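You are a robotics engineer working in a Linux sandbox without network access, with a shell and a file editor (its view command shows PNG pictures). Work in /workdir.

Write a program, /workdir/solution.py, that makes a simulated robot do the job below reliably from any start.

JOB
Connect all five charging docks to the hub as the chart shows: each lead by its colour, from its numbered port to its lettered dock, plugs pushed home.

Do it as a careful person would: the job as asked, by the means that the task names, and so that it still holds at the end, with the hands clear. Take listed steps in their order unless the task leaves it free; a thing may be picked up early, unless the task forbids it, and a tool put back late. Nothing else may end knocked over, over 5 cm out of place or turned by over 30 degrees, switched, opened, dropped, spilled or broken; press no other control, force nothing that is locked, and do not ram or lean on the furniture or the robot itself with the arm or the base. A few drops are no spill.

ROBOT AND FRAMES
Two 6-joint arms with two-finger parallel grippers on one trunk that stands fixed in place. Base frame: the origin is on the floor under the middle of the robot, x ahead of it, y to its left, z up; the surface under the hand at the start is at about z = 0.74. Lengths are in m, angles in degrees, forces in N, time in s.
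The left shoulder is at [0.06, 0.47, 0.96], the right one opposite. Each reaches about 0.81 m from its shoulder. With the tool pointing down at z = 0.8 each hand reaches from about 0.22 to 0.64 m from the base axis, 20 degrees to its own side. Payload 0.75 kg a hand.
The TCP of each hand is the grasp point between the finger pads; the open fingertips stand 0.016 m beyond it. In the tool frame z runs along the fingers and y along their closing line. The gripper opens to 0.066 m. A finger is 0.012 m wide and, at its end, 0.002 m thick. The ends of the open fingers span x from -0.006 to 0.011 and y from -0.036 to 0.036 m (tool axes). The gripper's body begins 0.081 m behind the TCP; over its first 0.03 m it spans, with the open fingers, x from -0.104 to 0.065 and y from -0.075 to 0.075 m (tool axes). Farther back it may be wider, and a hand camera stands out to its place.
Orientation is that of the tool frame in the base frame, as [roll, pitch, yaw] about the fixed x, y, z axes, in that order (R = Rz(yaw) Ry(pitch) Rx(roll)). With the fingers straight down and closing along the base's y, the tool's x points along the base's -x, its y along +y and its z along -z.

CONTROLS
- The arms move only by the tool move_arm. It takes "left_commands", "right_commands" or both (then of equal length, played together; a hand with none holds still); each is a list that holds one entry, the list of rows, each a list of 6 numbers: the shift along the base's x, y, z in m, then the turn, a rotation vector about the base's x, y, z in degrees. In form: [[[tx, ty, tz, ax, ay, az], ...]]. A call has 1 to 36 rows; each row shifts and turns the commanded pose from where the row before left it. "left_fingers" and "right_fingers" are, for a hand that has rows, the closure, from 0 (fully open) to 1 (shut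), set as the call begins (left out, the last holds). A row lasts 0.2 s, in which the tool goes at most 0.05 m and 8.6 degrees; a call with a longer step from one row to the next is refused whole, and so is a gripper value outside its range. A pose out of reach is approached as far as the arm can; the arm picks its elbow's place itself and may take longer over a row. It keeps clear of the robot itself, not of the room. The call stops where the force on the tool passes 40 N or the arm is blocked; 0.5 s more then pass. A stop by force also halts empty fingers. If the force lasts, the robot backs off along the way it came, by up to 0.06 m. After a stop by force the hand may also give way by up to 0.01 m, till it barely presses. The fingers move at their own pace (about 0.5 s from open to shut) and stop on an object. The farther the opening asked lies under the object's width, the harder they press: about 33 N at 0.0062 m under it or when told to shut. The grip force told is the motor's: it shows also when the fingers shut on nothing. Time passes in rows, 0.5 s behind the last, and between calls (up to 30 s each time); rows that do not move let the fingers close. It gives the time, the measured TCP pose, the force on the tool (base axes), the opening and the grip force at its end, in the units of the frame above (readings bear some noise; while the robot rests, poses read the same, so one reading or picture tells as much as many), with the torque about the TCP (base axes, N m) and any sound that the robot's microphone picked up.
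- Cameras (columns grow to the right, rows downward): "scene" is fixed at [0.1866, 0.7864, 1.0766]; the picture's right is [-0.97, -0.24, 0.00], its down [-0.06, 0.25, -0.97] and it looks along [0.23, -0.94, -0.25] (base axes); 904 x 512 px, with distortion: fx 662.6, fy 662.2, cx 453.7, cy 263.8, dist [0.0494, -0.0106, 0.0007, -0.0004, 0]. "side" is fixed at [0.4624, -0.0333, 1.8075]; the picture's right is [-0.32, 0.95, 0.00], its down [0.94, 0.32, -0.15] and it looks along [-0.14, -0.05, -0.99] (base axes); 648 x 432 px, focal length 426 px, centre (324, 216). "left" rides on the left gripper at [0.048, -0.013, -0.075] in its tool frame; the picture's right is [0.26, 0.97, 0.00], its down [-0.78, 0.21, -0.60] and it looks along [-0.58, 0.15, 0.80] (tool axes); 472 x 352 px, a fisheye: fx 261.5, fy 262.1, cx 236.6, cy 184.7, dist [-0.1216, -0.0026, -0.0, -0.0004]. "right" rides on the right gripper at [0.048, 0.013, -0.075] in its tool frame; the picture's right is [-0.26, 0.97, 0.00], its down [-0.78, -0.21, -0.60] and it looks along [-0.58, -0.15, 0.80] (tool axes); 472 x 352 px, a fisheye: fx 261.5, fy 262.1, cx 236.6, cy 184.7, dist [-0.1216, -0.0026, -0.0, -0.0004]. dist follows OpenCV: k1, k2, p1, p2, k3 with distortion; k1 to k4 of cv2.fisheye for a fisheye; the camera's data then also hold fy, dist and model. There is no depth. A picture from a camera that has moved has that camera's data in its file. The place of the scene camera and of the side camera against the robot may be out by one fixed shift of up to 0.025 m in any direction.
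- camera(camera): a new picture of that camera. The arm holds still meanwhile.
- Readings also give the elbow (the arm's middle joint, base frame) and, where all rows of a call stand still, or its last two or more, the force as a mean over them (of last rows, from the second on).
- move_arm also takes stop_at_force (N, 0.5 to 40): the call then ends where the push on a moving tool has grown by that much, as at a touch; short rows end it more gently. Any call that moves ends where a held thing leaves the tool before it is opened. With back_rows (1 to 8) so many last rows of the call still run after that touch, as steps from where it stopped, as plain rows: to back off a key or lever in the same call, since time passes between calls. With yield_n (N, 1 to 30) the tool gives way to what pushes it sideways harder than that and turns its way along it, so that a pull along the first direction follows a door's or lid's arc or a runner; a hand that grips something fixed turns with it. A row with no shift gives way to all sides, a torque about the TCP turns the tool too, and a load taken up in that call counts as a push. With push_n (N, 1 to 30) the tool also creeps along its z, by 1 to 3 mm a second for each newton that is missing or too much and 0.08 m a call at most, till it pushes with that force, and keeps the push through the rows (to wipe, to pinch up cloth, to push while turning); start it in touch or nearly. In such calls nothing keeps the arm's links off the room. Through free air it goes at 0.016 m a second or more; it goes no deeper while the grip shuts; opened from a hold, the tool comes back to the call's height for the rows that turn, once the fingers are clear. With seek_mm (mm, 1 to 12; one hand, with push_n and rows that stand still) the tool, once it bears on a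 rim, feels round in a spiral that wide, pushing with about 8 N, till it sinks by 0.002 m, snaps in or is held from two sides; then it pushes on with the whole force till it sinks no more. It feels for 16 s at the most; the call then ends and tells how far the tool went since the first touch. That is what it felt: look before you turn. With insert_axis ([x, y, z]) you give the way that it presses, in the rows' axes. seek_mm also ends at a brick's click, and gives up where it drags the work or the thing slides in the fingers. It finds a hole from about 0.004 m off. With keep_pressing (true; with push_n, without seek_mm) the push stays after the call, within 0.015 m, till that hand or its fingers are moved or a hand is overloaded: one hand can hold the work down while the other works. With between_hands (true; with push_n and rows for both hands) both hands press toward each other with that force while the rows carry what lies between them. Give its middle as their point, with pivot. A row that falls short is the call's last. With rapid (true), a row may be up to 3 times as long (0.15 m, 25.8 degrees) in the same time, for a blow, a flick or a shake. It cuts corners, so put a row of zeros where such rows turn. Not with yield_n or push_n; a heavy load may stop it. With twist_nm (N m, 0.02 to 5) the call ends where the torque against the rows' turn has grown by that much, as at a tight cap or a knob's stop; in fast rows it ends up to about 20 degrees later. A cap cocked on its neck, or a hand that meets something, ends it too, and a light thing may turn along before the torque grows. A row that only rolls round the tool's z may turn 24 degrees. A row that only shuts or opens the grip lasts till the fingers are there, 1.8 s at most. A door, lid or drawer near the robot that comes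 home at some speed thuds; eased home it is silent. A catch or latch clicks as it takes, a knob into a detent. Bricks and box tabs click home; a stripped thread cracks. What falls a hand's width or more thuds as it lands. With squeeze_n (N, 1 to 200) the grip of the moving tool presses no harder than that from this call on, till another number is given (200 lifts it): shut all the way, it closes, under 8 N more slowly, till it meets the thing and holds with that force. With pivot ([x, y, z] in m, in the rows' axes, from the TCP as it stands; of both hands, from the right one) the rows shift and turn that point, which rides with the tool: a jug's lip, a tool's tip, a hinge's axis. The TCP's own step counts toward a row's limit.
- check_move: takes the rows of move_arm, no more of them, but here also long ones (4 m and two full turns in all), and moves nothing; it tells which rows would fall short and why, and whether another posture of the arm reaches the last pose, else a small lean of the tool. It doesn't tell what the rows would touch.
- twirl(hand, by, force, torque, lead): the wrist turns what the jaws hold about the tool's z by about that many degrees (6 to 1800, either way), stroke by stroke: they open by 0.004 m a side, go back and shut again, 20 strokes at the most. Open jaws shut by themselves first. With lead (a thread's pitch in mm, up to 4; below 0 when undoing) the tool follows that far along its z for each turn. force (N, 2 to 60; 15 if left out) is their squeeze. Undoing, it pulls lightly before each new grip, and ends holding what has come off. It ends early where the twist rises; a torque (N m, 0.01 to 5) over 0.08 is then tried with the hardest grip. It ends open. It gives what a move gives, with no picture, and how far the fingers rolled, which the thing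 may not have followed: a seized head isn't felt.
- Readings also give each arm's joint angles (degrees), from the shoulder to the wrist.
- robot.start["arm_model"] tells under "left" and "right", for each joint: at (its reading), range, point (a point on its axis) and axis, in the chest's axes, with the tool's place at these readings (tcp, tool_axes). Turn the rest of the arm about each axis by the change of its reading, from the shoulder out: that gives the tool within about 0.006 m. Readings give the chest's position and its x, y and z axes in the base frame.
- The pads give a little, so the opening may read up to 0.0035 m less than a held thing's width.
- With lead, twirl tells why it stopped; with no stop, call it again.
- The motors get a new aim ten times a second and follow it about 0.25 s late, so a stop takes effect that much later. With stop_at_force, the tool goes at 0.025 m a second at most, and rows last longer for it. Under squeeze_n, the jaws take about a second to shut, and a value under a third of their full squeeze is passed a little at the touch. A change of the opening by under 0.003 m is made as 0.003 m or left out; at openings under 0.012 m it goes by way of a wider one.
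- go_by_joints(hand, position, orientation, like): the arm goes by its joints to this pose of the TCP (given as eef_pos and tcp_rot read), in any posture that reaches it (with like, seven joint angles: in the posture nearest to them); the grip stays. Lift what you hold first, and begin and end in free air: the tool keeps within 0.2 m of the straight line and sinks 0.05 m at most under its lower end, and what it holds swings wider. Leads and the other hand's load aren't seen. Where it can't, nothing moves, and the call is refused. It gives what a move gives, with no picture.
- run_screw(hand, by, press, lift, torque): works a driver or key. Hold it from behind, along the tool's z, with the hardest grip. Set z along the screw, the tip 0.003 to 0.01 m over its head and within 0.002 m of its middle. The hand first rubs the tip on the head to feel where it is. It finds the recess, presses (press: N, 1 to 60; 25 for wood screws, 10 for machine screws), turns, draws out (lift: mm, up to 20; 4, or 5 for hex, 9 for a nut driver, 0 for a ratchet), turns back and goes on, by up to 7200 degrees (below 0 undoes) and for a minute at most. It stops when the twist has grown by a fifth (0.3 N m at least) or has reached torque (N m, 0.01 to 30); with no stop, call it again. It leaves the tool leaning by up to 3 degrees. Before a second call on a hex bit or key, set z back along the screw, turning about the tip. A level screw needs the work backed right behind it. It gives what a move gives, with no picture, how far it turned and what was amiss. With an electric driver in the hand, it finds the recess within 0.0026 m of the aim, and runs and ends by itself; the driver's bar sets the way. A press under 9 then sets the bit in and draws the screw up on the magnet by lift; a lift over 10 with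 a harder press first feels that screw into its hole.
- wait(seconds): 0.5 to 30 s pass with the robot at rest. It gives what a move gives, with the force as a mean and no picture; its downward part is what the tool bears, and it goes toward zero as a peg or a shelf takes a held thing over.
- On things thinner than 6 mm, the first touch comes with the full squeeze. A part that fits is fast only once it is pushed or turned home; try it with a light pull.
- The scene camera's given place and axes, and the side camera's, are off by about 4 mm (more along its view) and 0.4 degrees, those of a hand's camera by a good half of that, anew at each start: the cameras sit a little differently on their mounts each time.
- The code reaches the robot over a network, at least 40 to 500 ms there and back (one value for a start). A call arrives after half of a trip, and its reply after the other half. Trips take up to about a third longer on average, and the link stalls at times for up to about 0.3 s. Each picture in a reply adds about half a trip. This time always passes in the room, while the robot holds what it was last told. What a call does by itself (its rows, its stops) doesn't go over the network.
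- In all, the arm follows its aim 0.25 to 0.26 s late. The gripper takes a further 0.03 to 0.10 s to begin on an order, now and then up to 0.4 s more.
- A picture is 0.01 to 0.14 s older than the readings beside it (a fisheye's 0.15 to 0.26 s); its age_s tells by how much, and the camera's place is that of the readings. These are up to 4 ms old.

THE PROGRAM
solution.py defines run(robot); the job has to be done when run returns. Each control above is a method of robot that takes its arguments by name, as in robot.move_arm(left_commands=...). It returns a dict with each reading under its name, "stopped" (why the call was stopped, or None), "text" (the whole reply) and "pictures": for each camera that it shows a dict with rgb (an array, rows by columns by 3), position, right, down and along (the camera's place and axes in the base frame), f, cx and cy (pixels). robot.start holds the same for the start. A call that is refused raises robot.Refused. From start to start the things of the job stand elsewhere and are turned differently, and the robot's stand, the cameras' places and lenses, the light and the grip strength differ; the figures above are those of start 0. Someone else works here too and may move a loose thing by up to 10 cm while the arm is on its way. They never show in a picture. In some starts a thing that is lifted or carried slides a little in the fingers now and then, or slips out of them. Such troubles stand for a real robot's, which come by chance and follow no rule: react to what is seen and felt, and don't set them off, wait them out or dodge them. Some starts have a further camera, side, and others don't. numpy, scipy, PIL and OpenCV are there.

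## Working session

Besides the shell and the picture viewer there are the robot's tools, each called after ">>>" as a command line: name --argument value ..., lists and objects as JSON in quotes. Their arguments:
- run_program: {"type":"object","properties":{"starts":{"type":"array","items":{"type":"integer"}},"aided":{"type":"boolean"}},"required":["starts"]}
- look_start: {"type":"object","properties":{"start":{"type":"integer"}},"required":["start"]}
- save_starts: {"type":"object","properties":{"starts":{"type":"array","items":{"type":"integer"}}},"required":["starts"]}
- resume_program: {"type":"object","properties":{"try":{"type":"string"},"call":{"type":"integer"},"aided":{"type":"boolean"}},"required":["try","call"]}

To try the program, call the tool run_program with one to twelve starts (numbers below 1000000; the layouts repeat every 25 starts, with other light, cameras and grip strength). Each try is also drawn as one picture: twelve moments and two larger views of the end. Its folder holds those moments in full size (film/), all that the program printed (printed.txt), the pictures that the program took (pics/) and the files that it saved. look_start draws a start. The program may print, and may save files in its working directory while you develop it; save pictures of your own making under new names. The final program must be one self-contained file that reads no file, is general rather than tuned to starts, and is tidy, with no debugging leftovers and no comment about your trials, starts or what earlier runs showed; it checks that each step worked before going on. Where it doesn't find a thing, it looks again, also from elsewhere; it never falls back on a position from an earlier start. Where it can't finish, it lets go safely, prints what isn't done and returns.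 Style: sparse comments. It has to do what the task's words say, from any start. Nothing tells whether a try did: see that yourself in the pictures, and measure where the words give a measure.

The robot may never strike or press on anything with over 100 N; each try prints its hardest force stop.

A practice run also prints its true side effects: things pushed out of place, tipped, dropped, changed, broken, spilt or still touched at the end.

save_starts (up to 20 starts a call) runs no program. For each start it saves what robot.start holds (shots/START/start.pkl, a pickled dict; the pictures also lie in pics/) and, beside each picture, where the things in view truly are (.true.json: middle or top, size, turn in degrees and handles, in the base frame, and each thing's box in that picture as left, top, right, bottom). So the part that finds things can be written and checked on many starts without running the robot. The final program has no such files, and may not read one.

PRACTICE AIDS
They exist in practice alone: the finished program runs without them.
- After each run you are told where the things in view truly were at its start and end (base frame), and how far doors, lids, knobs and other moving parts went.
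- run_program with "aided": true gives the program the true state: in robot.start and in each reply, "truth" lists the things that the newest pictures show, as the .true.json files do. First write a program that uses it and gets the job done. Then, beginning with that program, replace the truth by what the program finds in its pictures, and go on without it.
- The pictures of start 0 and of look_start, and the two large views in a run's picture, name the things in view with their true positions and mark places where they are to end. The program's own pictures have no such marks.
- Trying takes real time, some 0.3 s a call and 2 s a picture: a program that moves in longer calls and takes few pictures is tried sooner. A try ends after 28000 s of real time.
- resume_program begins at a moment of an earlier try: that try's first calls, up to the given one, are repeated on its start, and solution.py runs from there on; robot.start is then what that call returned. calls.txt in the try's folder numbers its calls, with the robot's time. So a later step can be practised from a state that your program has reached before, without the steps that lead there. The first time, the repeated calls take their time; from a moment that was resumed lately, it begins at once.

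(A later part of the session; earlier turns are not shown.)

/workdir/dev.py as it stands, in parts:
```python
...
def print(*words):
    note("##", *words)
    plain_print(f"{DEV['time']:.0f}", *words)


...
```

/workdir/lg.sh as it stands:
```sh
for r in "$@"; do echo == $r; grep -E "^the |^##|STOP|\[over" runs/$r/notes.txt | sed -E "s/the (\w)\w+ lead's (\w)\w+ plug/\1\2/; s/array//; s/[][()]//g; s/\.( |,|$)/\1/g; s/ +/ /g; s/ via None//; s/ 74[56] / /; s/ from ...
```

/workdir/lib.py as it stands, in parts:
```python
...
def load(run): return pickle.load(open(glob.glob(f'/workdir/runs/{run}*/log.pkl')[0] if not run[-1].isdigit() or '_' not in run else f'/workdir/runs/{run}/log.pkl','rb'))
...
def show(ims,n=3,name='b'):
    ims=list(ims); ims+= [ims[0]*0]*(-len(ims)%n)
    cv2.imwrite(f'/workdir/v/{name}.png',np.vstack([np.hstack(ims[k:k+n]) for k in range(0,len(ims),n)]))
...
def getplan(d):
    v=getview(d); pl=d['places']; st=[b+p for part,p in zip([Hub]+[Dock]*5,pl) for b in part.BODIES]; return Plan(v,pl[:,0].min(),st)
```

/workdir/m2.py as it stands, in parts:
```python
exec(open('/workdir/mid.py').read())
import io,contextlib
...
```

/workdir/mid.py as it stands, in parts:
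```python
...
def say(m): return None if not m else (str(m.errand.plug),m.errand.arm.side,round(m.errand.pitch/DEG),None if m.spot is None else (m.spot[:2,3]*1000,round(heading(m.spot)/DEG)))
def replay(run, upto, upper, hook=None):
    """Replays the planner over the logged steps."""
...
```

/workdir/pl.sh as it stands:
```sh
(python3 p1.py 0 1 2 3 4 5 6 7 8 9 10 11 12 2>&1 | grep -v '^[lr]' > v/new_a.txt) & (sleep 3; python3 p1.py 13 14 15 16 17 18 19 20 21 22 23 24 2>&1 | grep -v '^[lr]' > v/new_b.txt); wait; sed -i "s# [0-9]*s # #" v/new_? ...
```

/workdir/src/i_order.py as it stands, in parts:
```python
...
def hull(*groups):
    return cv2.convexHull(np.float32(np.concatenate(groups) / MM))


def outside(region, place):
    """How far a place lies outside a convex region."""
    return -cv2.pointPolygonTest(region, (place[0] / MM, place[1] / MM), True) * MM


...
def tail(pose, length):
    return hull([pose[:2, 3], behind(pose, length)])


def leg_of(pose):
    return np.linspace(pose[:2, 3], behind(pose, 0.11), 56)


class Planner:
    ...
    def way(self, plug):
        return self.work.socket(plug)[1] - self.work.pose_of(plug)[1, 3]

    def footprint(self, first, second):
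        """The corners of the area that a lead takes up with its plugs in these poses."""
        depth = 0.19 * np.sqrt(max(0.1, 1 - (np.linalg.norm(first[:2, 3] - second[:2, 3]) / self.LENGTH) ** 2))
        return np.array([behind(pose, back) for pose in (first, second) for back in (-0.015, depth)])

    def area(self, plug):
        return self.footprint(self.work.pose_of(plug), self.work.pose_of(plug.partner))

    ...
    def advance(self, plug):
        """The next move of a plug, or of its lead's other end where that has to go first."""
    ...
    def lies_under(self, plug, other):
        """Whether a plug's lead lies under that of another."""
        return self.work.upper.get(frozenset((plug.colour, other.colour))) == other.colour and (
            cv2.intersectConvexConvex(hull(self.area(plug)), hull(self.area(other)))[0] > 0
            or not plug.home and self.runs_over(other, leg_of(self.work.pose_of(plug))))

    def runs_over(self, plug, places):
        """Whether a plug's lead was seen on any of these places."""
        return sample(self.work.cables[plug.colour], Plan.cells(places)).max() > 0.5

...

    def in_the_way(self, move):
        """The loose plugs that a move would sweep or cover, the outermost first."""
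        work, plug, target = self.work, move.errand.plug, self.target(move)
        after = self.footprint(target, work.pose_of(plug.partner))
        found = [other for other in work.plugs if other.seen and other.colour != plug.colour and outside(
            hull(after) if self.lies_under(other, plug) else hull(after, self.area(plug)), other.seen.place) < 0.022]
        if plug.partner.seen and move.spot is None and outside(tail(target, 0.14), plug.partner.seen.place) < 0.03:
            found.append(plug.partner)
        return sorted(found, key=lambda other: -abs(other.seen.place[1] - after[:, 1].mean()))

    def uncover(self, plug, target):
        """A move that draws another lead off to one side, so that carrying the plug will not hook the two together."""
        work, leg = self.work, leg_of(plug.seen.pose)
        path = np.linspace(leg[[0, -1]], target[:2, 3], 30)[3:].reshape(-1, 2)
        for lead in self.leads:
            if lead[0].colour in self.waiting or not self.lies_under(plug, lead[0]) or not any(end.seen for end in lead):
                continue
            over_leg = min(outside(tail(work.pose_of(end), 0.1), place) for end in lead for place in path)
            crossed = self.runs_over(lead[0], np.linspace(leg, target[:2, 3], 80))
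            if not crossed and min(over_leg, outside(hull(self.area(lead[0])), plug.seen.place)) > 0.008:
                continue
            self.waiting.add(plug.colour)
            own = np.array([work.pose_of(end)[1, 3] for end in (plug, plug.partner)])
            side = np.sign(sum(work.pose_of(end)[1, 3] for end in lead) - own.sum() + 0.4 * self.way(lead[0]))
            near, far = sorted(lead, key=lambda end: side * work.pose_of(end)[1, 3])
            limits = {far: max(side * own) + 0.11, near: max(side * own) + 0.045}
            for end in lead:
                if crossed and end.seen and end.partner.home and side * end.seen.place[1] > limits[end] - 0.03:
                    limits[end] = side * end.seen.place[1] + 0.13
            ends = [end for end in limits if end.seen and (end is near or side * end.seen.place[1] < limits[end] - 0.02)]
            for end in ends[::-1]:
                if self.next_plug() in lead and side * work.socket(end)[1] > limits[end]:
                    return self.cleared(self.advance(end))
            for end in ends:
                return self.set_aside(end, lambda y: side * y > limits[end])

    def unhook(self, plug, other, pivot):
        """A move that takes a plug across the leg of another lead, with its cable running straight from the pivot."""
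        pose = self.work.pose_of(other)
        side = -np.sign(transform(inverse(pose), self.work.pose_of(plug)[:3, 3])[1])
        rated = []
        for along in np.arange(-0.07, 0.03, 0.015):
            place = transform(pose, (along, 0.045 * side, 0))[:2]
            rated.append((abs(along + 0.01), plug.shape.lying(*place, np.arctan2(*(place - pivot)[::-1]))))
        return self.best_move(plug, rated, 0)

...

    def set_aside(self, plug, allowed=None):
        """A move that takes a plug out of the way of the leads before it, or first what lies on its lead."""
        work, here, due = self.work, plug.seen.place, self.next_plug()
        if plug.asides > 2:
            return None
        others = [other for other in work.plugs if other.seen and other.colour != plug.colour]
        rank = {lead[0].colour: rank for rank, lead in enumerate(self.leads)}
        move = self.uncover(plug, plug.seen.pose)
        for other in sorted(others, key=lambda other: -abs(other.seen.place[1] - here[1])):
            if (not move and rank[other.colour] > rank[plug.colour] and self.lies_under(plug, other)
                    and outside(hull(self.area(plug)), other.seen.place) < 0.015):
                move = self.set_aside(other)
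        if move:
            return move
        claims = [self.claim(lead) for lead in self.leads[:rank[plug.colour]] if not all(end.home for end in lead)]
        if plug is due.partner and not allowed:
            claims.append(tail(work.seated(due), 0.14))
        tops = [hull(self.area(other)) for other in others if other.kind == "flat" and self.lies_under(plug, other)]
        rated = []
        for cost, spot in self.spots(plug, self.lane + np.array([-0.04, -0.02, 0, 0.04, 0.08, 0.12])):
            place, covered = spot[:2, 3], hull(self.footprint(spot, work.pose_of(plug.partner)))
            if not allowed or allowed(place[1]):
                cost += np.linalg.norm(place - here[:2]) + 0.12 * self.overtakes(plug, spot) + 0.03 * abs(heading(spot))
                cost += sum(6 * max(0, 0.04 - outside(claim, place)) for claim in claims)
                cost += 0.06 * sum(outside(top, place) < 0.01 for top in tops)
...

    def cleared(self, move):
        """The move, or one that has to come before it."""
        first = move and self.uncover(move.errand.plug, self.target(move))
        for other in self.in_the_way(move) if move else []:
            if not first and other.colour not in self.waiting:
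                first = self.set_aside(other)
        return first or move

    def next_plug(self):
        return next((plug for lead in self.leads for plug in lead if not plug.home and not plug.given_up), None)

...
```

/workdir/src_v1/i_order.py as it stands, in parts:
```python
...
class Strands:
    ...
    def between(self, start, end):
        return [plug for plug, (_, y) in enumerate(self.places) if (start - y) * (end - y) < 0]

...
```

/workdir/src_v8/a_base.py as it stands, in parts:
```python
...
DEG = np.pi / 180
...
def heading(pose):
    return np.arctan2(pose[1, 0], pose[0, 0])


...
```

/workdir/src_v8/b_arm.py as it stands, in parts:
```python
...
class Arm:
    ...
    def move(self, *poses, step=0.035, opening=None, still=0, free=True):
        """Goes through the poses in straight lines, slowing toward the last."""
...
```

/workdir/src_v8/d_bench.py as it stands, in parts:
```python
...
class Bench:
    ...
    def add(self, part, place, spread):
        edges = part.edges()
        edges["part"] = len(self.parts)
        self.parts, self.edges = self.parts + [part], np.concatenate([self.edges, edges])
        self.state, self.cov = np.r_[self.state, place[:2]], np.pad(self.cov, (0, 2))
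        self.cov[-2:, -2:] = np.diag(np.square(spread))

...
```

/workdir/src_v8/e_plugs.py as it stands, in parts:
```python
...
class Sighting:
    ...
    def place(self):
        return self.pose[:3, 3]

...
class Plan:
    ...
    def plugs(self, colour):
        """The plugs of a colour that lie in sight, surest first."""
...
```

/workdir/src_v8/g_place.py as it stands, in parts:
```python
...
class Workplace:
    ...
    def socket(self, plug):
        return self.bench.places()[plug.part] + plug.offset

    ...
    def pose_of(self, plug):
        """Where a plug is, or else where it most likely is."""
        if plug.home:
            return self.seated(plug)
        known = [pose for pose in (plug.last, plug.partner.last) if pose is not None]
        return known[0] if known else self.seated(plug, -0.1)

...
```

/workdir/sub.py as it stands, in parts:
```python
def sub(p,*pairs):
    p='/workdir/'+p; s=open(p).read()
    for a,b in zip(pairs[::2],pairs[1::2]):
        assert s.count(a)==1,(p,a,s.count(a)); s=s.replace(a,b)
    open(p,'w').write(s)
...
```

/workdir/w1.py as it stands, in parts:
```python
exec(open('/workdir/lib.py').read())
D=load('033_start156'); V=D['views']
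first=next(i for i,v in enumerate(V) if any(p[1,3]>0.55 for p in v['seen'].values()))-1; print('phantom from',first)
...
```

View /workdir/v/b.png

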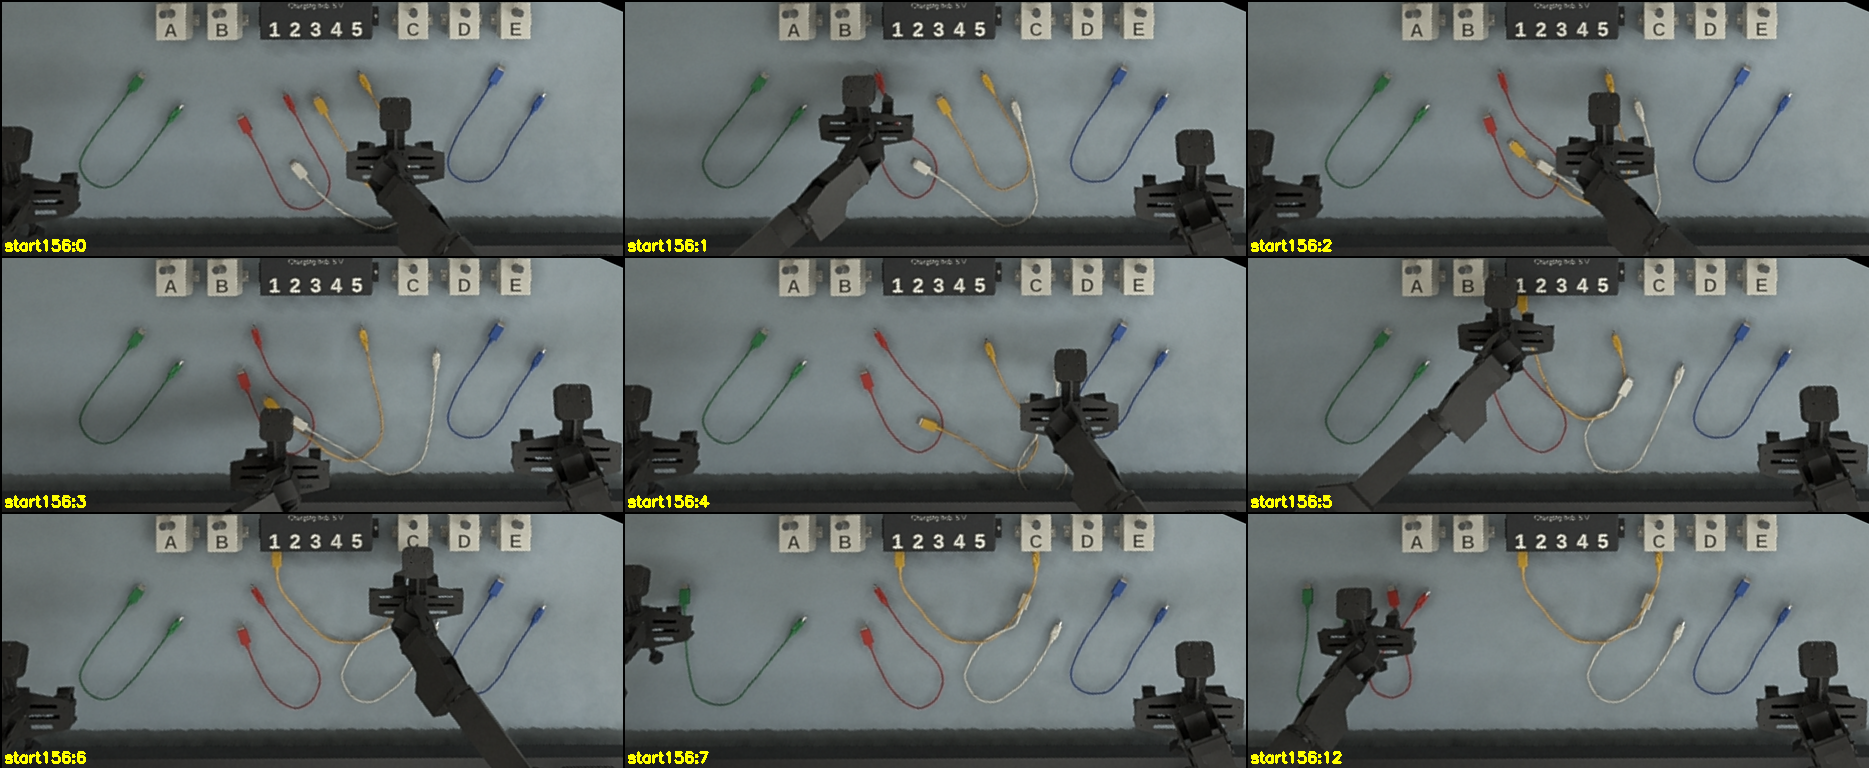

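```bash
cd /workdir; ls *.py *.sh | tr '\n' ' '; echo; sed -n 1,32p runs/033_start156/notes.txt | grep -v view; cat > q1.py <<'E'
exec(open('/workdir/mid.py').read())
def hook(job,pl,P):
    print([l[0].colour for l in pl.leads], job.upper)
    m=pl.advance(pl.next_plug()); print('advance',say(m),[str(p) for p in pl.in_the_way(m)])
for k in (0,1,2,3):
    replay('033_start156',k,[('white','yellow')],hook)
E
python3 q1.py 2>&1 | tail -30; for r in $(ls runs | grep -E "start(6|56|106|131)$" | tail -4); do bash lg.sh $r | head -12; done
```

```text
a1.py a2.py a3.py b1.py b2.py build.py c1.py cam.py d1.py dev.py e1.py e2.py e3.py e4.py ev.py exp_base.py f1.py f2.py fault.py ins.py ins2.py k1.py kin.py l1.py l2.py lg.sh lib.py m1.py m2.py m3.py mid.py ov.py oz.py p1.py p2.py p3.py p4.py p5.py pl.sh probe2.py probe_base.py q1.py r1.py resume.py s1.py s2.py s3.py s4.py s5.py solution.py sub.py sv.py t1.py t2.py t3.py t4.py t5.py t6.py t7.py t8.py trk0.py v1.py v2.py v3.py w1.py w2.py x1.py y1.py y2.py y3.py y4.py y5.py y6.py z1.py z2.py z3.py z4.py z5.py z6.py z7.py 
  dock 86 0.6 11.6 0.851127 [-0.   0.2  0. ]
  dock 74 0.5 9.9 0.8507145 [-0.  -0.2  0. ]
  dock 50 0.6 9.8 0.8453492 [0.  0.3 0. ]
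swaps 0.0 (np.int64(0), np.int64(4)) 0.6633536
swaps 0.0 (np.int64(4), np.int64(0)) 0.83241117
swaps 0.2 (np.int64(0), np.int64(2)) 0.7434266
swaps 0.3 (np.int64(3), np.int64(2)) 0.88748085
  dock 79 0.0 0.0 0.36428657 [0.  0.3 0. ]
  dock 86 0.1 0.8 0.31658065 [0.  0.4 0. ]
  dock 64 0.1 0.1 0.44710398 [-0.   0.4  0. ]
  dock 64 0.0 0.0 0.4060201 [0.  0.4 0. ]
  dock 36 0.4 2.2 0 [ 0.  -0.3  0. ]
  dock 40 0.3 0.0 0.49513617 [ 0.  -0.3  0. ]
  dock 64 0.7 10.0 0.8960805 [-0.  -0.3  0. ]
  dock 69 0.1 0.3 0.4817207 [ 0.  -0.3  0. ]
  dock 86 0.7 10.5 0.8722596 [-0.  -0.4  0. ]
labels [79. 90. 75. 84. 77. 82. 71. 91. 72. 85. 76. 82. 70. 88. 60. 91. 74. 88. 73. 86.]
swaps 0.2 (np.int64(1), np.int64(2)) 0.8
swaps 0.2 (np.int64(0), np.int64(3)) 0.9
crossing yellow white [(25, -14, -2.79)]
['yellow', 'white', 'red', 'blue', 'green'] {frozenset({'yellow', 'white'}): 'white'}
advance ("the yellow lead's flat plug", 'right', 22, (array([318.5,  60. ]), 35)) ["the white lead's flat plug"]
0 ("the white lead's flat plug", 'right', 8, (array([278.5,  30. ]), 38)) | was wf via (array([279.,  30.]), 38)
0 ("the white lead's flat plug", 'right', 8, (array([278.5,  30. ]), 38)) | was wf via (array([279.,  30.]), 38)
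['yellow', 'white', 'red', 'blue', 'green'] {frozenset({'yellow', 'white'}): 'white', frozenset({'red', 'white'}): 'white', frozenset({'blue', 'white'}): 'white', frozenset({'green', 'white'}): 'white'}
advance ("the yellow lead's flat plug", 'right', 22, (array([348.5,  70. ]), 20)) ["the red lead's round plug", "the white lead's flat plug"]
1 ("the red lead's round plug", 'left', 22, (array([438.5, 100. ]), 0)) | was rr via (array([439., 100.]), 0)
0 ("the white lead's flat plug", 'right', 8, (array([278.5,  30. ]), 38)) | was wf via (array([279.,  30.]), 38)
1 ("the red lead's round plug", 'left', 22, (array([438.5, 100. ]), 0)) | was rr via (array([439., 100.]), 0)
['yellow', 'white', 'red', 'blue', 'green'] {frozenset({'yellow', 'white'}): 'white', frozenset({'red', 'white'}): 'white', frozenset({'blue', 'white'}): 'white', frozenset({'green', 'white'}): 'white', frozenset({'yellow', 'red'}): 'red', frozenset({'red', 'blue'}): 'red', frozenset({'red', 'green'}): 'red'}
advance ("the yellow lead's flat plug", 'right', 22, (array([348.5,  70. ]), 20)) ["the white lead's flat plug"]
2 ("the yellow lead's flat plug", 'right', 22, (array([348.5,  70. ]), 20)) | was yf via (array([319.,  80.]), 42)
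0 ("the white lead's flat plug", 'right', 8, (array([278.5,  30. ]), 38)) | was wf via (array([279.,  30.]), 38)
1 ("the red lead's round plug", 'left', 22, (array([438.5, 100. ]), 0)) | was rr via (array([439., 100.]), 0)
2 ("the yellow lead's flat plug", 'right', 22, (array([348.5,  70. ]), 20)) | was yf via (array([319.,  80.]), 42)
['yellow', 'white', 'red', 'blue', 'green'] {frozenset({'yellow', 'white'}): 'white', frozenset({'red', 'white'}): 'white', frozenset({'blue', 'white'}): 'white', frozenset({'green', 'white'}): 'white', frozenset({'yellow', 'red'}): 'yellow', frozenset({'red', 'blue'}): 'red', frozenset({'red', 'green'}): 'red', frozenset({'yellow', 'blue'}): 'yellow', frozenset({'yellow', 'green'}): 'yellow'}
advance ("the yellow lead's flat plug", 'left', 22, None) ["the white lead's flat plug"]
3 ("the white lead's round plug", 'right', 22, (array([ 398.5, -220. ]), 0)) | was wr via (array([ 399., -220.]), 0)
== 024_start106

## Traceback most recent call last:
## calls 79 time 1394.6

== 025_start106

bf None R22 322 -44 -77 @0
gr None R22 273 -92 -28 @1
## calls 64 time 1337.6

== 026_start106

bf None R22 320 -214 -64
## the grip on bf is not R8.9 mm
bf None R28 321 -213 -45 @0
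br None L22 316 64 68 @1
gr None L8 349 293 -24 via 313.8, 80 , -50 @2
gf None L15 436 326 -39 via 313.8, 150 , 0 @3
gr None L40 312 83 -17 via 313.8, -120 , -22 @4
gf None L40 316 148 -8 @5
gr None R22 312 -120 -25 @6
## calls 182 time 1045.0
== 028_start131

wf 5 R15 337 -70 36 via 276, 30, 38
## wf is not where it was
wf 5 R15 387 -142 37 via 396, -220, 0
## wf is not where it was
wf 5 R8 336 -71 36 via 276, 30, 38
## wf is not where it was
wr E R15 336 -70 36 via 276, 30, 36
## wr is not where it was
wr E R15 389 -142 36 via 396, -220, 0 @0
yf 1 R22 397 -11 28 via 316, 60, 33 @1
```

```bash
cd /workdir; cat lib.py; cat p1.py
```

```text
import pickle,time,sys,glob,re
for f in sorted(glob.glob(__import__('os').environ.get('SRC','/workdir/src')+'/[a-z]_*.py')): exec(compile(open(f).read(),f,'exec'))
np.set_printoptions(precision=1,suppress=True,linewidth=200)
def note(*a): pass
def keep(*a): pass
def mark(*a): pass
class Rb: pass
OFF={0:-.05,1:-.05,16:-.05,23:-.05,9:-.1,10:.05,20:.05,12:.1,18:.1}
def load(run): return pickle.load(open(glob.glob(f'/workdir/runs/{run}*/log.pkl')[0] if not run[-1].isdigit() or '_' not in run else f'/workdir/runs/{run}/log.pkl','rb'))
def getview(d):
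    v=View(d['pic'],d['mount']); v.free[v.cover(fingers(np.eye(4),d['width']),3)]=0; v.pose=d['pose']; v.tracked=d['tracked']; v.q=d['q']; return v
def draw(d,k=1.0,crop=None,txt='',marks=True):
    v=getview(d); im=cv2.resize(v.rgb[...,::-1],None,fx=k,fy=k,interpolation=cv2.INTER_CUBIC); im=(np.clip(im/255,0,1)**0.75*255).astype(np.uint8)
    for c,kind,pose in d['marks']*marks:
        for u in v.project(np.vstack([contour(v,SHAPES[kind],pose)[0],transform(pose,SHAPES[kind].tip)])): cv2.circle(im,((u+0.5)*k-0.5).round().astype(int),0 if k<2 else 1,(255,0,255),-1)
    if crop: im=im[int(crop[1]*k):int(crop[3]*k),int(crop[0]*k):int(crop[2]*k)]
    im=np.ascontiguousarray(im[::-1,::-1]); cv2.putText(im,str(txt),(4,16),0,0.55,(0,255,255),2); return im
def show(ims,n=3,name='b'):
    ims=list(ims); ims+= [ims[0]*0]*(-len(ims)%n)
    cv2.imwrite(f'/workdir/v/{name}.png',np.vstack([np.hstack(ims[k:k+n]) for k in range(0,len(ims),n)]))
def plugtruth(d): return {tuple(t['name'].split()[:2]):t for t in d['truth'] or [] if 'plug' in t['name']}
def getplan(d):
    v=getview(d); pl=d['places']; st=[b+p for part,p in zip([Hub]+[Dock]*5,pl) for b in part.BODIES]; return Plan(v,pl[:,0].min(),st)
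exec(open('/workdir/lib.py').read())
import json
def paint(job,p):
    job.cables[p.colour][:]=0
    a,b=job.pose_of(p),job.pose_of(p.partner); t=np.linspace(0,1,40)[:,None]
    for k in np.arange(0.02,0.4,0.005):
        P=[behind(a,.023),behind(a,k),behind(b,k),behind(b,.023)]; c=(1-t)**3*P[0]+3*t*(1-t)**2*P[1]+3*t*t*(1-t)*P[2]+t**3*P[3]
        if np.linalg.norm(np.diff(c,axis=0),axis=1).sum()>0.375: break
    cv2.polylines(job.cables[p.colour],[Plan.cells(c).astype(np.int32)],False,1,4)
    for q in (a,b): cv2.fillConvexPoly(job.cables[p.colour],cv2.convexHull(Plan.cells(transform(q,p.shape.grip)).astype(np.int32)),1)
def put(job,p,pose):
    if pose is None: p.home,p.seen=True,None
    else: p.seen=Sighting(p.colour,pose,0.9,4,1 if p.kind=="flat" else -1); p.last=pose
def fake(s):
    rb=Rb(); rb.start=pickle.load(open(f'/workdir/shots/{s}/start.pkl','rb')); job=Job(rb); o=OFF.get(s%25,0)
    job.bench.add(Hub,np.array([0.525,-0.005+o]),(1e-3,1e-3))
    for y in (0.25,0.16,-0.175,-0.265,-0.355): job.bench.add(Dock,np.array([0.525,y+o]),(1e-3,1e-3))
    T={}
    for f in glob.glob(f'/workdir/shots/{s}/pics/*.true.json'):
        for t in json.load(open(f))['things']:
            if 'plug' in t['name']: T[tuple(t['name'].split()[:2])]=t
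    chart=dict(yellow=(0,3),red=(1,1),green=(2,4),blue=(3,2),white=(4,5))
    for p in job.plugs:
        p.part,p.offset=(0,Hub.SOCKETS[chart[p.colour][0]]) if p.kind=='flat' else (chart[p.colour][1],Dock.SOCKETS[0])
    for p in job.plugs:
        t=T.get((p.colour,p.kind))
        if t is None:
            u=T.get((p.colour,p.partner.kind)) or dict(centre=[0.42,o+dict(green=.25,red=.07,yellow=0,white=-.2,blue=-.33)[p.colour]+(0.045 if p.kind=='round' else -0.045),0],yaw=-90)
            t=dict(centre=np.add(u['centre'],(0,0.09 if p.kind=='flat' else -0.09,0)),yaw=u['yaw'])
        put(job,p,p.shape.lying(*t['centre'][:2],(t['yaw']+90)*DEG))
    for p in job.plugs[::2]: paint(job,p)
    UP={1:'rg',4:'rg',5:'wb',11:'wb',18:'wb ry',8:'yr',9:'yr',17:'yr',24:'bw gr',10:'ry',12:'ry',3:'ry bw',6:'wy',15:'yw rg',22:'rg',19:'bw',23:'bw'}; N={c[0]:c for c in TINTS}
    for a,b in ('gr','ry','yw','wb'): job.upper[frozenset((N[a],N[b]))]=N[(a,b)[FLIP]]
    for a,b in UP.get(s%25,'').split()*(FLIP==0): job.upper[frozenset((N[a],N[b]))]=N[a]
    return job
import os
FLIP=int(os.environ.get('FLIP',0)); dice=np.random.default_rng(FLIP)
def settle(job,p,spot):
    put(job,p,spot); q=p.partner
    for a,b in ((q,p),(p,q)):
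        if a.home: continue
        A,B=job.pose_of(a),job.pose_of(b); d=A[:2,3]-B[:2,3]; n=np.linalg.norm(d); xy=B[:2,3]+d*min(1,0.335/n); n=min(n,0.335); ch=np.arctan2(d[1],d[0]); sl=1-n/0.42
        sd=1 if a.kind=='flat' else -1; lp=b.home and sd*d[1]<-0.04
        if b.home and not lp: ch=sd*(sd*ch%(2*np.pi))
        nat=np.sign(ch)*max(0,abs(ch)-sl**.5*(2+.3*sl)+(n>0.19)*(12 if b.home else 4)*DEG+lp*25*DEG); h=heading(A)
        tol=np.interp(n,(0.16,0.21),(19,3))*DEG*(1 if a is p else 1.5)
        put(job,a,a.shape.lying(*xy,np.clip(h,nat-tol,nat+tol)+dice.normal()*4*DEG*(a is p or n>0.2)))
    paint(job,p)
def pic(job,txt):
    im=np.full((450,1240,3),90,np.uint8)
    for c,bgr in (('white',(255,255,255)),('green',(0,200,0)),('yellow',(0,220,255)),('blue',(255,100,0)),('red',(0,0,255))): im[job.cables[c]>0.5]=bgr
    im=np.ascontiguousarray(cv2.resize(im[:390,80:1160][::-1,::-1],None,fx=1/3.2,fy=1/3.2,interpolation=cv2.INTER_AREA)); cv2.putText(im,txt,(2,118),0,0.4,(0,255,255),1); im[:2]=0; im[:,:2]=0; return im
if __name__=='__main__':
  ims=[]
  for s in map(int,sys.argv[1:]):
    job=fake(s); t=time.time(); P=Planner(job); out=[]; ims.append(pic(job,str(s)))
    if s in (11,13):
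        g={(p.colour[0]+p.kind[0]):p for p in job.plugs}; a,b,piv=(g['rf'],g['gr'],(0.31,0.21)) if s==11 else (g['gr'],g['rf'],(0.25,0.18))
        m=P.unhook(a,b,piv); job.upper[frozenset(('red','green'))]=b.colour; print(m.errand.arm.side,m.spot[:3,3]*1000,heading(m.spot)/DEG); put(job,a,m.spot); paint(job,a); ims.append(pic(job,'unhook'))
    while P.next_plug() and len(out)<30:
        job.known_takers={}; m=P.next_move()
        if not m: out.append(f'STUCK {P.next_plug()}'); break
        e,spot,_=m; p=e.plug; hook=[l[0].colour[0] for l in P.leads if P.lies_under(p,l[0]) and outside(hull(P.area(l[0])),p.seen.place)<0]; P.note_lift(p); settle(job,p,spot)
        if spot is not None: p.tried.append(spot[1,3])
        if hook: out.append('HOOK'+hook[0])
        out.append(p.colour[0]+p.kind[0]+(f'({spot[0,3]*100:.0f},{spot[1,3]*100:.0f},{heading(spot)/DEG:.0f})' if spot is not None else f'={e.arm.side[0].upper()}{e.pitch/DEG:.0f}')); ims.append(pic(job,out[-1]))
    print(s,'o',OFF.get(s,0),len(out),f'{time.time()-t:.0f}s',' '.join(out),flush=True)
  show(ims[:44],4)
```

```bash
cd /workdir; cp -r src src_v9; time bash pl.sh; cp v/new_a.txt v/old_a.txt; cp v/new_b.txt v/old_b.txt; cat v/old_a.txt v/old_b.txt | cut -c1-260
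```

```text
0 o -0.05 21 rr(40,6,0) yf=L28 wf(28,-20,23) yr=R22 wf=R15 bf(30,-38,19) wr=R15 rf(32,-2,-8) rf=R34 gr(44,24,0) rr=L22 bf(32,-14,42) br(32,-20,0) bf=R15 br(32,-12,-70) br=L28 gr(32,-2,-47) gf(32,4,0) gr(32,-25,-27) gf=R22 gr=R22
1 o -0.05 21 rr(44,9,0) yf=L34 wf(44,-27,0) yr=R22 wf=R22 bf(44,-44,0) wr=R15 rf(32,-2,-23) rf=R34 gr(30,20,-49) rr=L22 gr(32,-4,-50) gf(32,2,0) gr(32,-28,-30) gf=R22 gr=R22 bf(32,-17,57) br(32,-24,0) bf=R15 br(32,-12,-70) br=L28
2 o 0 17 rr(36,11,-37) yf=L34 yr=R22 wf=R22 bf(40,-40,27) wr=R22 rf=L28 gr(30,23,-23) rr=L22 gr(32,0,-44) gf=L40 gr=R8 bf(32,-15,61) br(32,-21,0) bf=R22 br(32,-7,-70) br=L22
3 o 0 21 wf=R22 bf(36,-41,40) wr=R22 rf(40,17,0) rr(28,-7,-48) yf=L22 yr(32,-17,-70) rr(28,3,-30) yr=R22 rf=L28 rr=L22 bf(32,-8,57) br(32,-14,0) bf=R22 br=L34 gf(32,35,43) gr(32,1,-39) gf(32,7,0) gr(32,-22,-27) gf=R34 gr=R22
4 o 0 19 rr(32,9,-43) yf=L22 wf(36,-22,29) yr=R22 wf=R15 bf(32,-36,0) wr=R22 rf=L28 gf(44,29,0) gr(28,14,-56) rr=L22 gf(32,20,0) gr(32,-8,-25) gf=L40 gr=R22 bf(32,-7,46) br(32,-13,0) bf=R22 br=L28
5 o 0 21 rr(32,9,-21) yf=L22 wf(30,-21,54) yr=R22 wf=R8 br(30,-33,-4) wr(32,-17,-70) bf(30,-25,0) wr=R22 rf=L28 gr(44,29,-11) rr=L22 bf(32,-4,24) bf=R22 br(32,-7,-70) br=L22 gr(32,9,-70) gf(32,21,0) gr(32,-8,-27) gf=L40 gr=R22
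6 o 0 22 wf(28,3,37) rr(44,10,0) yf(35,7,20) wr(40,-22,0) wf(28,-19,42) yf=L22 yr=R22 wf=R15 bf(32,-39,39) wr=R22 rf=L28 gr(40,29,-0) rr=L22 bf(32,-7,53) br(32,-13,0) bf=R22 br=L34 gr(32,7,-51) gf(32,13,0) gr(32,-10,-12) gf=L40 gr=R22
7 o 0 20 rf(44,21,0) rr(44,15,0) yf=L22 wr(44,-22,0) wf(30,-16,39) yr=R22 wf=R15 bf(44,-39,0) wr=R22 rf=L28 gf(44,29,0) gr(30,25,-44) rr=L22 gr(32,-1,-59) gf=L40 gr=R8 bf(32,-8,54) br(32,-14,0) bf=R22 br=L34
8 o 0 22 rf(40,11,0) wf(36,-22,7) yr=R22 yf(44,-10,4) rr(28,1,-23) yf(32,6,70) yf=L22 wf=R22 bf(32,-38,56) wr=R22 rf=L28 gr(44,29,-6) rr=L22 bf(32,-12,63) br(32,-18,0) bf=R22 br=L46 gr(32,7,-64) gf(32,13,0) gr(32,-10,-12) gf=L40 gr=R22
9 o -0.1 24 rf(40,0,0) wf(30,-28,35) yr=R22 yf(44,-21,7) wf(30,-30,42) rr(30,-5,-26) yf=R28 wf=R8 bf(32,-46,46) wr=R15 gf(44,29,16) gr(44,21,0) rf=R22 rr=L22 gr(32,-2,-60) gf(32,4,0) gr(32,-25,-27) gf=R22 gr=R22 bf(32,-22,53) br(32,-28,0) bf=R8 br(32,-14,-70) 
10 o 0.05 19 rr(44,16,0) yf=L22 wf(32,-14,15) yr=R22 wf=R28 bf(44,-34,5) wr=R22 rf=L22 gr(44,34,0) rr=L22 gr(32,2,-47) gf=L22 gr(32,-21,-70) gr=R22 bf(30,-10,70) br(32,-16,0) bf(32,1,0) bf=L34 br=L40
11 o 0 23 rr(44,11,0) yf=L22 wf(30,-16,68) yr=R22 wf=R15 br(32,-35,0) wr(32,-16,-70) bf(30,-25,0) wr=R22 gf(44,43,13) gr(44,36,0) rf=L28 rr=L22 br(32,-31,0) bf(32,-4,22) bf=R22 br(32,-7,-70) br=L22 gr(32,12,-60) gf(32,18,0) gr(32,-9,-22) gf=L40 gr=R22
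12 o 0.1 19 wf=L34 bf(36,-29,0) wr=R22 rr(30,20,-22) yf=L22 yr(32,-7,-70) yr=R22 rf=L22 gr(40,40,-2) rr=L8 gr(32,18,-56) gf(32,24,0) gr(32,-5,-27) gf=L22 gr=R22 bf(32,-1,54) br(32,-7,0) bf=L22 br=L22
13 o 0 21 wf(36,-23,28) yf(32,6,50) rr(30,12,-55) yf=L22 yr=R22 wf=R15 bf(40,-40,0) wr=R22 gf(40,37,25) rf=L22 gr(28,20,-41) rr=L22 gf(32,26,0) gr(32,-3,-27) gf=L40 gr=R15 bf(32,-17,52) br(32,-23,0) bf=R34 br(32,-7,-70) br=L22
14 o 0 22 rr(30,8,-15) yf=L28 wf(40,-22,0) yr=R22 wf=R22 wr(32,-13,-70) bf(32,-31,0) wr=R22 gf(44,40,0) gr(44,33,0) rf=L28 rr(32,-1,-70) rr=L22 gr(32,10,-59) gf(32,16,0) gr(32,-13,-27) gf=L40 gr=R22 bf(32,-5,49) br(32,-11,0) bf=R22 br=L22
15 o 0 19 rr(40,10,0) yf=L22 wf(32,-22,39) yr=R22 wf=R8 bf(44,-40,0) wr=R22 gf(44,31,16) rf=L28 gr(30,23,-35) rr=L22 gr(32,-1,-60) gf=L40 gr=R8 bf(32,-15,46) br(32,-21,0) bf=R22 br(32,-7,-70) br=L22
16 o -0.05 22 yf(32,3,44) rr(40,6,-34) yf=L34 wf(36,-27,0) yr=R22 wf=R22 bf(40,-45,0) wr=R15 rf(32,-2,-8) rf=R34 rr=L22 bf(32,-22,52) br(32,-28,0) bf=R8 br(32,-12,-70) br=L28 gr(32,5,-70) gf(32,12,0) gr(30,-11,-18) gf(32,-5,0) gf=R22 gr=R22
17 o 0 20 wf=R22 bf(32,-36,0) wr=R22 yr(32,-16,-68) yf(44,1,0) rr(40,11,0) yf=L22 yr=R22 rf=L28 gr(44,29,0) rr=L22 gr(32,1,-53) gf(32,7,0) gr(32,-23,-30) gf=R34 gr=R22 bf(32,-11,45) br(32,-17,0) bf=R22 br=L40
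18 o 0.1 23 rf(36,21,41) rr(30,20,-33) yf=L22 yr=R34 wf(32,3,52) wr(32,-5,0) wf=L28 br(32,-23,-1) bf(28,-20,3) wr=R22 rf=L22 gf(44,40,0) gr(28,29,-52) rr=L15 gf(32,35,0) gr(30,3,-41) gf=L22 gr(32,-15,-70) gr=R22 bf(32,6,27) br(32,-0,0) bf=L22 br=L22
19 o 0 19 rr(44,11,0) yf=L22 bf(30,-33,-22) wf(40,-21,24) yr=R22 wf=R15 br(32,-39,0) wr=R22 rf=L28 rr=L22 bf(32,-9,30) br(32,-15,0) bf=R22 br=L40 gr(32,1,-55) gf(32,7,0) gr(32,-23,-30) gf=R34 gr=R22
20 o 0.05 19 rr(44,17,0) yf=L22 yr=R22 bf(28,-26,32) wf=R28 br(40,-34,0) wr=R22 rf=L22 gr(36,35,-11) rr=L22 bf(32,-4,48) br(32,-10,0) bf=R40 br=L22 gr(32,10,-48) gf(32,16,0) gr(32,-13,-27) gf=L22 gr=R22
21 o 0 20 yf(32,8,47) rr(40,12,-31) yf=L22 wf(40,-22,17) yr=R22 wf=R15 bf(32,-36,38) wr=R22 rf=L28 rr=L22 bf(32,-8,60) br(32,-14,0) bf=R22 br=L34 gf(32,34,38) gr(32,1,-39) gf(32,7,0) gr(32,-23,-30) gf=R34 gr=R22
22 o 0 21 rr(36,11,-3) yf=L22 wf(36,-22,15) yr=R22 wf=R15 bf(32,-35,6) wr=R22 gf(36,41,0) rf=L22 gr(40,34,0) rr=L22 gr(32,13,-33) gf(32,19,0) gr(32,-10,-27) gf=L40 gr=R22 bf(32,-15,38) br(32,-21,0) bf=R22 br(32,-7,-70) br=L22
23 o -0.05 21 yf(32,2,33) rr(40,5,-18) yf=L34 yr=R22 br(40,-45,0) bf(28,-24,44) wf=R15 wr=R15 rf(32,-2,-11) rf=R34 rr=L22 br(32,-30,0) bf=R8 br(32,-12,-70) br=L28 gr(32,6,-61) gf(32,13,0) gr(32,-10,-12) gf(32,-4,0) gf=R22 gr=R22
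24 o 0 22 gr(44,29,0) rr(32,10,-33) yf=L28 wf(30,-16,26) yr=R22 bf(44,-40,0) wf=R22 br(32,-35,34) wr=R22 gr(44,35,0) gf(44,29,0) rf=L28 rr=L22 br(32,-11,57) bf(32,-17,0) br(32,12,27) bf=R22 br=L22 gf(32,7,-55) gr(32,13,0) gf=L40 gr=R34
real	3m7.592s
user	5m23.891s
sys	0m0.621s
```

```bash
cd /workdir; cat sub.py; python3 - <<'E'
from sub import *
sub('src/i_order.py',
'''    def set_aside(self, plug, allowed=None):
        """A move that takes a plug out of the way of the leads before it, or first what lies on its lead."""''',
'''    def set_aside(self, plug, allowed=None, shunned=()):
        """A move that takes a plug out of the way of the leads before it, or first what lies on its lead."""''',
'''if not all(end.home for end in lead)]
        if plug is due.partner''','''if not all(end.home for end in lead)]
        claims += shunned
        if plug is due.partner''',
'''                first = self.set_aside(other)
        return first or move''','''                walked = move.spot is not None and other.colour != move.errand.plug.colour
                first = self.set_aside(other, shunned=[hull(self.wake(move))] * walked)
        return first or move''',
'''    def in_the_way(self, move):
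        """The loose plugs that a move would sweep or cover, the outermost first."""
        work, plug, target = self.work, move.errand.plug, self.target(move)
        after = self.footprint(target, work.pose_of(plug.partner))
''','''    def wake(self, move):
        """The footprint of a lead after a move."""
        return self.footprint(self.target(move), self.work.pose_of(move.errand.plug.partner))

    def in_the_way(self, move):
        """The loose plugs that a move would sweep or cover, the outermost first."""
        work, plug, target, after = self.work, move.errand.plug, self.target(move), self.wake(move)
''')
E
python3 p1.py 6 | tail -1 | cut -c1-200
```

```text
def sub(p,*pairs):
    p='/workdir/'+p; s=open(p).read()
    for a,b in zip(pairs[::2],pairs[1::2]):
        assert s.count(a)==1,(p,a,s.count(a)); s=s.replace(a,b)
    open(p,'w').write(s)
def between(p,a,b,new):
    p='/workdir/'+p; s=open(p).read(); i=s.index(a); j=s.index(b,i) if b else len(s); open(p,'w').write(s[:i]+new+s[j:])
6 o 0 21 16s wf(28,10,46) yf(32,5,32) wr(32,-21,-26) rr(44,10,0) yf=L22 yr=R22 wf=R22 bf(30,-31,17) wr=R22 rf=L28 gr(40,29,-0) rr=L22 bf(32,-7,53) br(32,-13,0) bf=R22 br=L28 gr(32,7,-51) gf(32,13,0) g
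```

```bash
cd /workdir; cp src_v9/i_order.py src/i_order.py; python3 - <<'E'
from sub import *
between('src/i_order.py','    def uncover(self, plug, target):','    def unhook(self','''    def uncover(self, plug, target):
        """A move that draws another lead off, so that carrying the plug will not hook the two together."""
        leg = leg_of(plug.seen.pose)
        path = np.linspace(leg[[0, -1]], target[:2, 3], 30)[3:].reshape(-1, 2)
        for lead in self.leads:
            if lead[0].colour in self.waiting or not self.lies_under(plug, lead[0]) or not any(end.seen for end in lead):
                continue
            over_leg = min(outside(tail(self.work.pose_of(end), 0.1), place) for end in lead for place in path)
            crossed = self.runs_over(lead[0], np.linspace(leg, target[:2, 3], 80))
            if crossed or min(over_leg, outside(hull(self.area(lead[0])), plug.seen.place)) <= 0.008:
                move = self.draw_off(lead, plug, crossed)
                if move:
                    return move

    def draw_off(self, lead, plug, crossed=False):
        """A move that brings a lead to one side of a plug's lead, its farther end first."""
        work = self.work
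        self.waiting.add(plug.colour)
        own = np.array([work.pose_of(end)[1, 3] for end in (plug, plug.partner)])
        side = np.sign(sum(work.pose_of(end)[1, 3] for end in lead) - own.sum() + 0.4 * self.way(lead[0]))
        near, far = sorted(lead, key=lambda end: side * work.pose_of(end)[1, 3])
        limits = {far: max(side * own) + 0.11, near: max(side * own) + 0.045}
        for end in lead:
            if crossed and end.seen and end.partner.home and side * end.seen.place[1] > limits[end] - 0.03:
                limits[end] = side * end.seen.place[1] + 0.13
        ends = [end for end in limits if end.seen and (end is near or side * end.seen.place[1] < limits[end] - 0.02)]
        for end in ends[::-1]:
            if self.next_plug() in lead and side * work.socket(end)[1] > limits[end]:
                return self.cleared(self.advance(end))
        return self.set_aside(ends[0], lambda y: side * y > limits[ends[0]]) if ends else None

''')
sub('src/i_order.py',
'''                first = self.set_aside(other)
        return first or move''','''                first = self.set_aside(other)
                if first and first.errand.plug is other and self.straddles(first, move.errand.plug):
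                    other.asides -= 1
                    first = self.draw_off(next(lead for lead in self.leads if other in lead), move.errand.plug) or first
        return first or move''',
'''    def cleared(self, move):''','''    def straddles(self, move, plug):
        """Whether a move would lay a lead round both ends of the plug's lead."""
        low, high = sorted(pose[1, 3] for pose in (self.target(move), self.work.pose_of(move.errand.plug.partner)))
        return all(low < self.work.pose_of(end)[1, 3] < high for end in (plug, plug.partner))

    def cleared(self, move):''')
E
bash pl.sh; diff <(cat v/old_?.txt) <(cat v/new_?.txt) | cut -c1-250
```

```text
4c4
< 3 o 0 21 wf=R22 bf(36,-41,40) wr=R22 rf(40,17,0) rr(28,-7,-48) yf=L22 yr(32,-17,-70) rr(28,3,-30) yr=R22 rf=L28 rr=L22 bf(32,-8,57) br(32,-14,0) bf=R22 br=L34 gf(32,35,43) gr(32,1,-39) gf(32,7,0) gr(32,-22,-27) gf=R34 gr=R22
---
> 3 o 0 21 wf=R22 bf(36,-41,40) wr=R22 rf(40,17,0) rf(40,22,0) rr(44,16,0) yf=L22 yr(32,-17,-70) yr=R22 rf=L28 rr=L22 bf(32,-8,57) br(32,-14,0) bf=R22 br=L34 gf(32,35,43) gr(32,1,-39) gf(32,7,0) gr(32,-22,-27) gf=R34 gr=R22
7c7
< 6 o 0 22 wf(28,3,37) rr(44,10,0) yf(35,7,20) wr(40,-22,0) wf(28,-19,42) yf=L22 yr=R22 wf=R15 bf(32,-39,39) wr=R22 rf=L28 gr(40,29,-0) rr=L22 bf(32,-7,53) br(32,-13,0) bf=R22 br=L34 gr(32,7,-51) gf(32,13,0) gr(32,-10,-12) gf=L40 gr=R22
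---
> 6 o 0 22 wr(40,-22,0) wf(28,-22,55) yf(32,7,38) yf(36,0,9) rr(44,10,0) yf=L22 yr=R22 wf=R8 bf(32,-39,39) wr=R22 rf=L28 gr(40,29,-0) rr=L22 bf(32,-7,53) br(32,-13,0) bf=R22 br=L34 gr(32,7,-51) gf(32,13,0) gr(32,-10,-12) gf=L40 gr=R22
24,25c24,25
< 23 o -0.05 21 yf(32,2,33) rr(40,5,-18) yf=L34 yr=R22 br(40,-45,0) bf(28,-24,44) wf=R15 wr=R15 rf(32,-2,-11) rf=R34 rr=L22 br(32,-30,0) bf=R8 br(32,-12,-70) br=L28 gr(32,6,-61) gf(32,13,0) gr(32,-10,-12) gf(32,-4,0) gf=R22 gr=R22
< 24 o 0 22 gr(44,29,0) rr(32,10,-33) yf=L28 wf(30,-16,26) yr=R22 bf(44,-40,0) wf=R22 br(32,-35,34) wr=R22 gr(44,35,0) gf(44,29,0) rf=L28 rr=L22 br(32,-11,57) bf(32,-17,0) br(32,12,27) bf=R22 br=L22 gf(32,7,-55) gr(32,13,0) gf=L40 gr=R34
---
> 23 o -0.05 22 yf(32,2,33) rr(40,5,-18) yf=L34 yr=R22 br(40,-45,0) bf(28,-44,50) wf=R15 wr=R15 rf(32,-2,-11) rf=R34 rr=L22 bf(32,-15,48) br(32,-21,0) bf=R15 br(32,-12,-70) br=L28 gr(32,6,-61) gf(32,12,0) gr(30,-11,-18) gf(32,-5,0) gf=R22 gr=R22
> 24 o 0 22 gr(44,29,0) rr(32,10,-33) yf=L28 wf(30,-16,26) yr=R22 bf(44,-40,0) wf=R15 br(32,-35,34) wr=R22 gr(44,35,0) gf(44,29,0) rf=L28 rr=L22 br(32,-9,60) bf(32,-16,0) br(32,14,30) bf=R22 br=L22 gf(32,7,-55) gr(32,13,0) gf=L40 gr=R34
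```

```bash
cd /workdir; cat > q2.py <<'E'
exec(open('/workdir/lib.py').read())
D=load('033_start156'); V=D['views']; ims=[]
for i in map(int,sys.argv[1:]):
    p=getplan(V[i]); S=p.plugs('white'); print(i,[(s.kind,round(float(s.score),2),(s.place[:2]*1000).round(),round(heading(s.pose)/DEG),round(float(s.detail),1)) for s in S])
    c=np.s_[130:330,360:600]
    a=np.uint8(np.clip(p.rgb[c][...,::-1]*1.3,0,255)); b=np.uint8(np.dstack([p.colours['white'][c],np.maximum(p.colours['white'][c],p.colours['yellow'][c]*0.6),np.maximum(p.colours['white'][c],p.colours['yellow'][c]*0.6)])*255); b[~p.valid[c]]=(0,0,70)
    ims.append(cv2.resize(np.vstack([a[::-1,::-1],b[::-1,::-1]]),None,fx=1.5,fy=1.5))
show(ims,5)
E
python3 q2.py 62 63 64 65 66 67 68 69 83 84
```

```text
62 []
63 [('round', 0.82, array([ 374., -214.]), -27, 3.6)]
64 [('round', 0.82, array([ 373., -214.]), -28, 3.0)]
65 [('round', 0.83, array([ 373., -214.]), -28, 2.9)]
66 []
67 [('round', 0.81, array([ 373., -214.]), -28, 4.6)]
68 [('round', 0.77, array([ 374., -213.]), -25, 3.9)]
69 [('round', 0.82, array([ 372., -214.]), -29, 3.3)]
83 []
84 [('round', 0.81, array([ 373., -214.]), -27, 3.5)]
```

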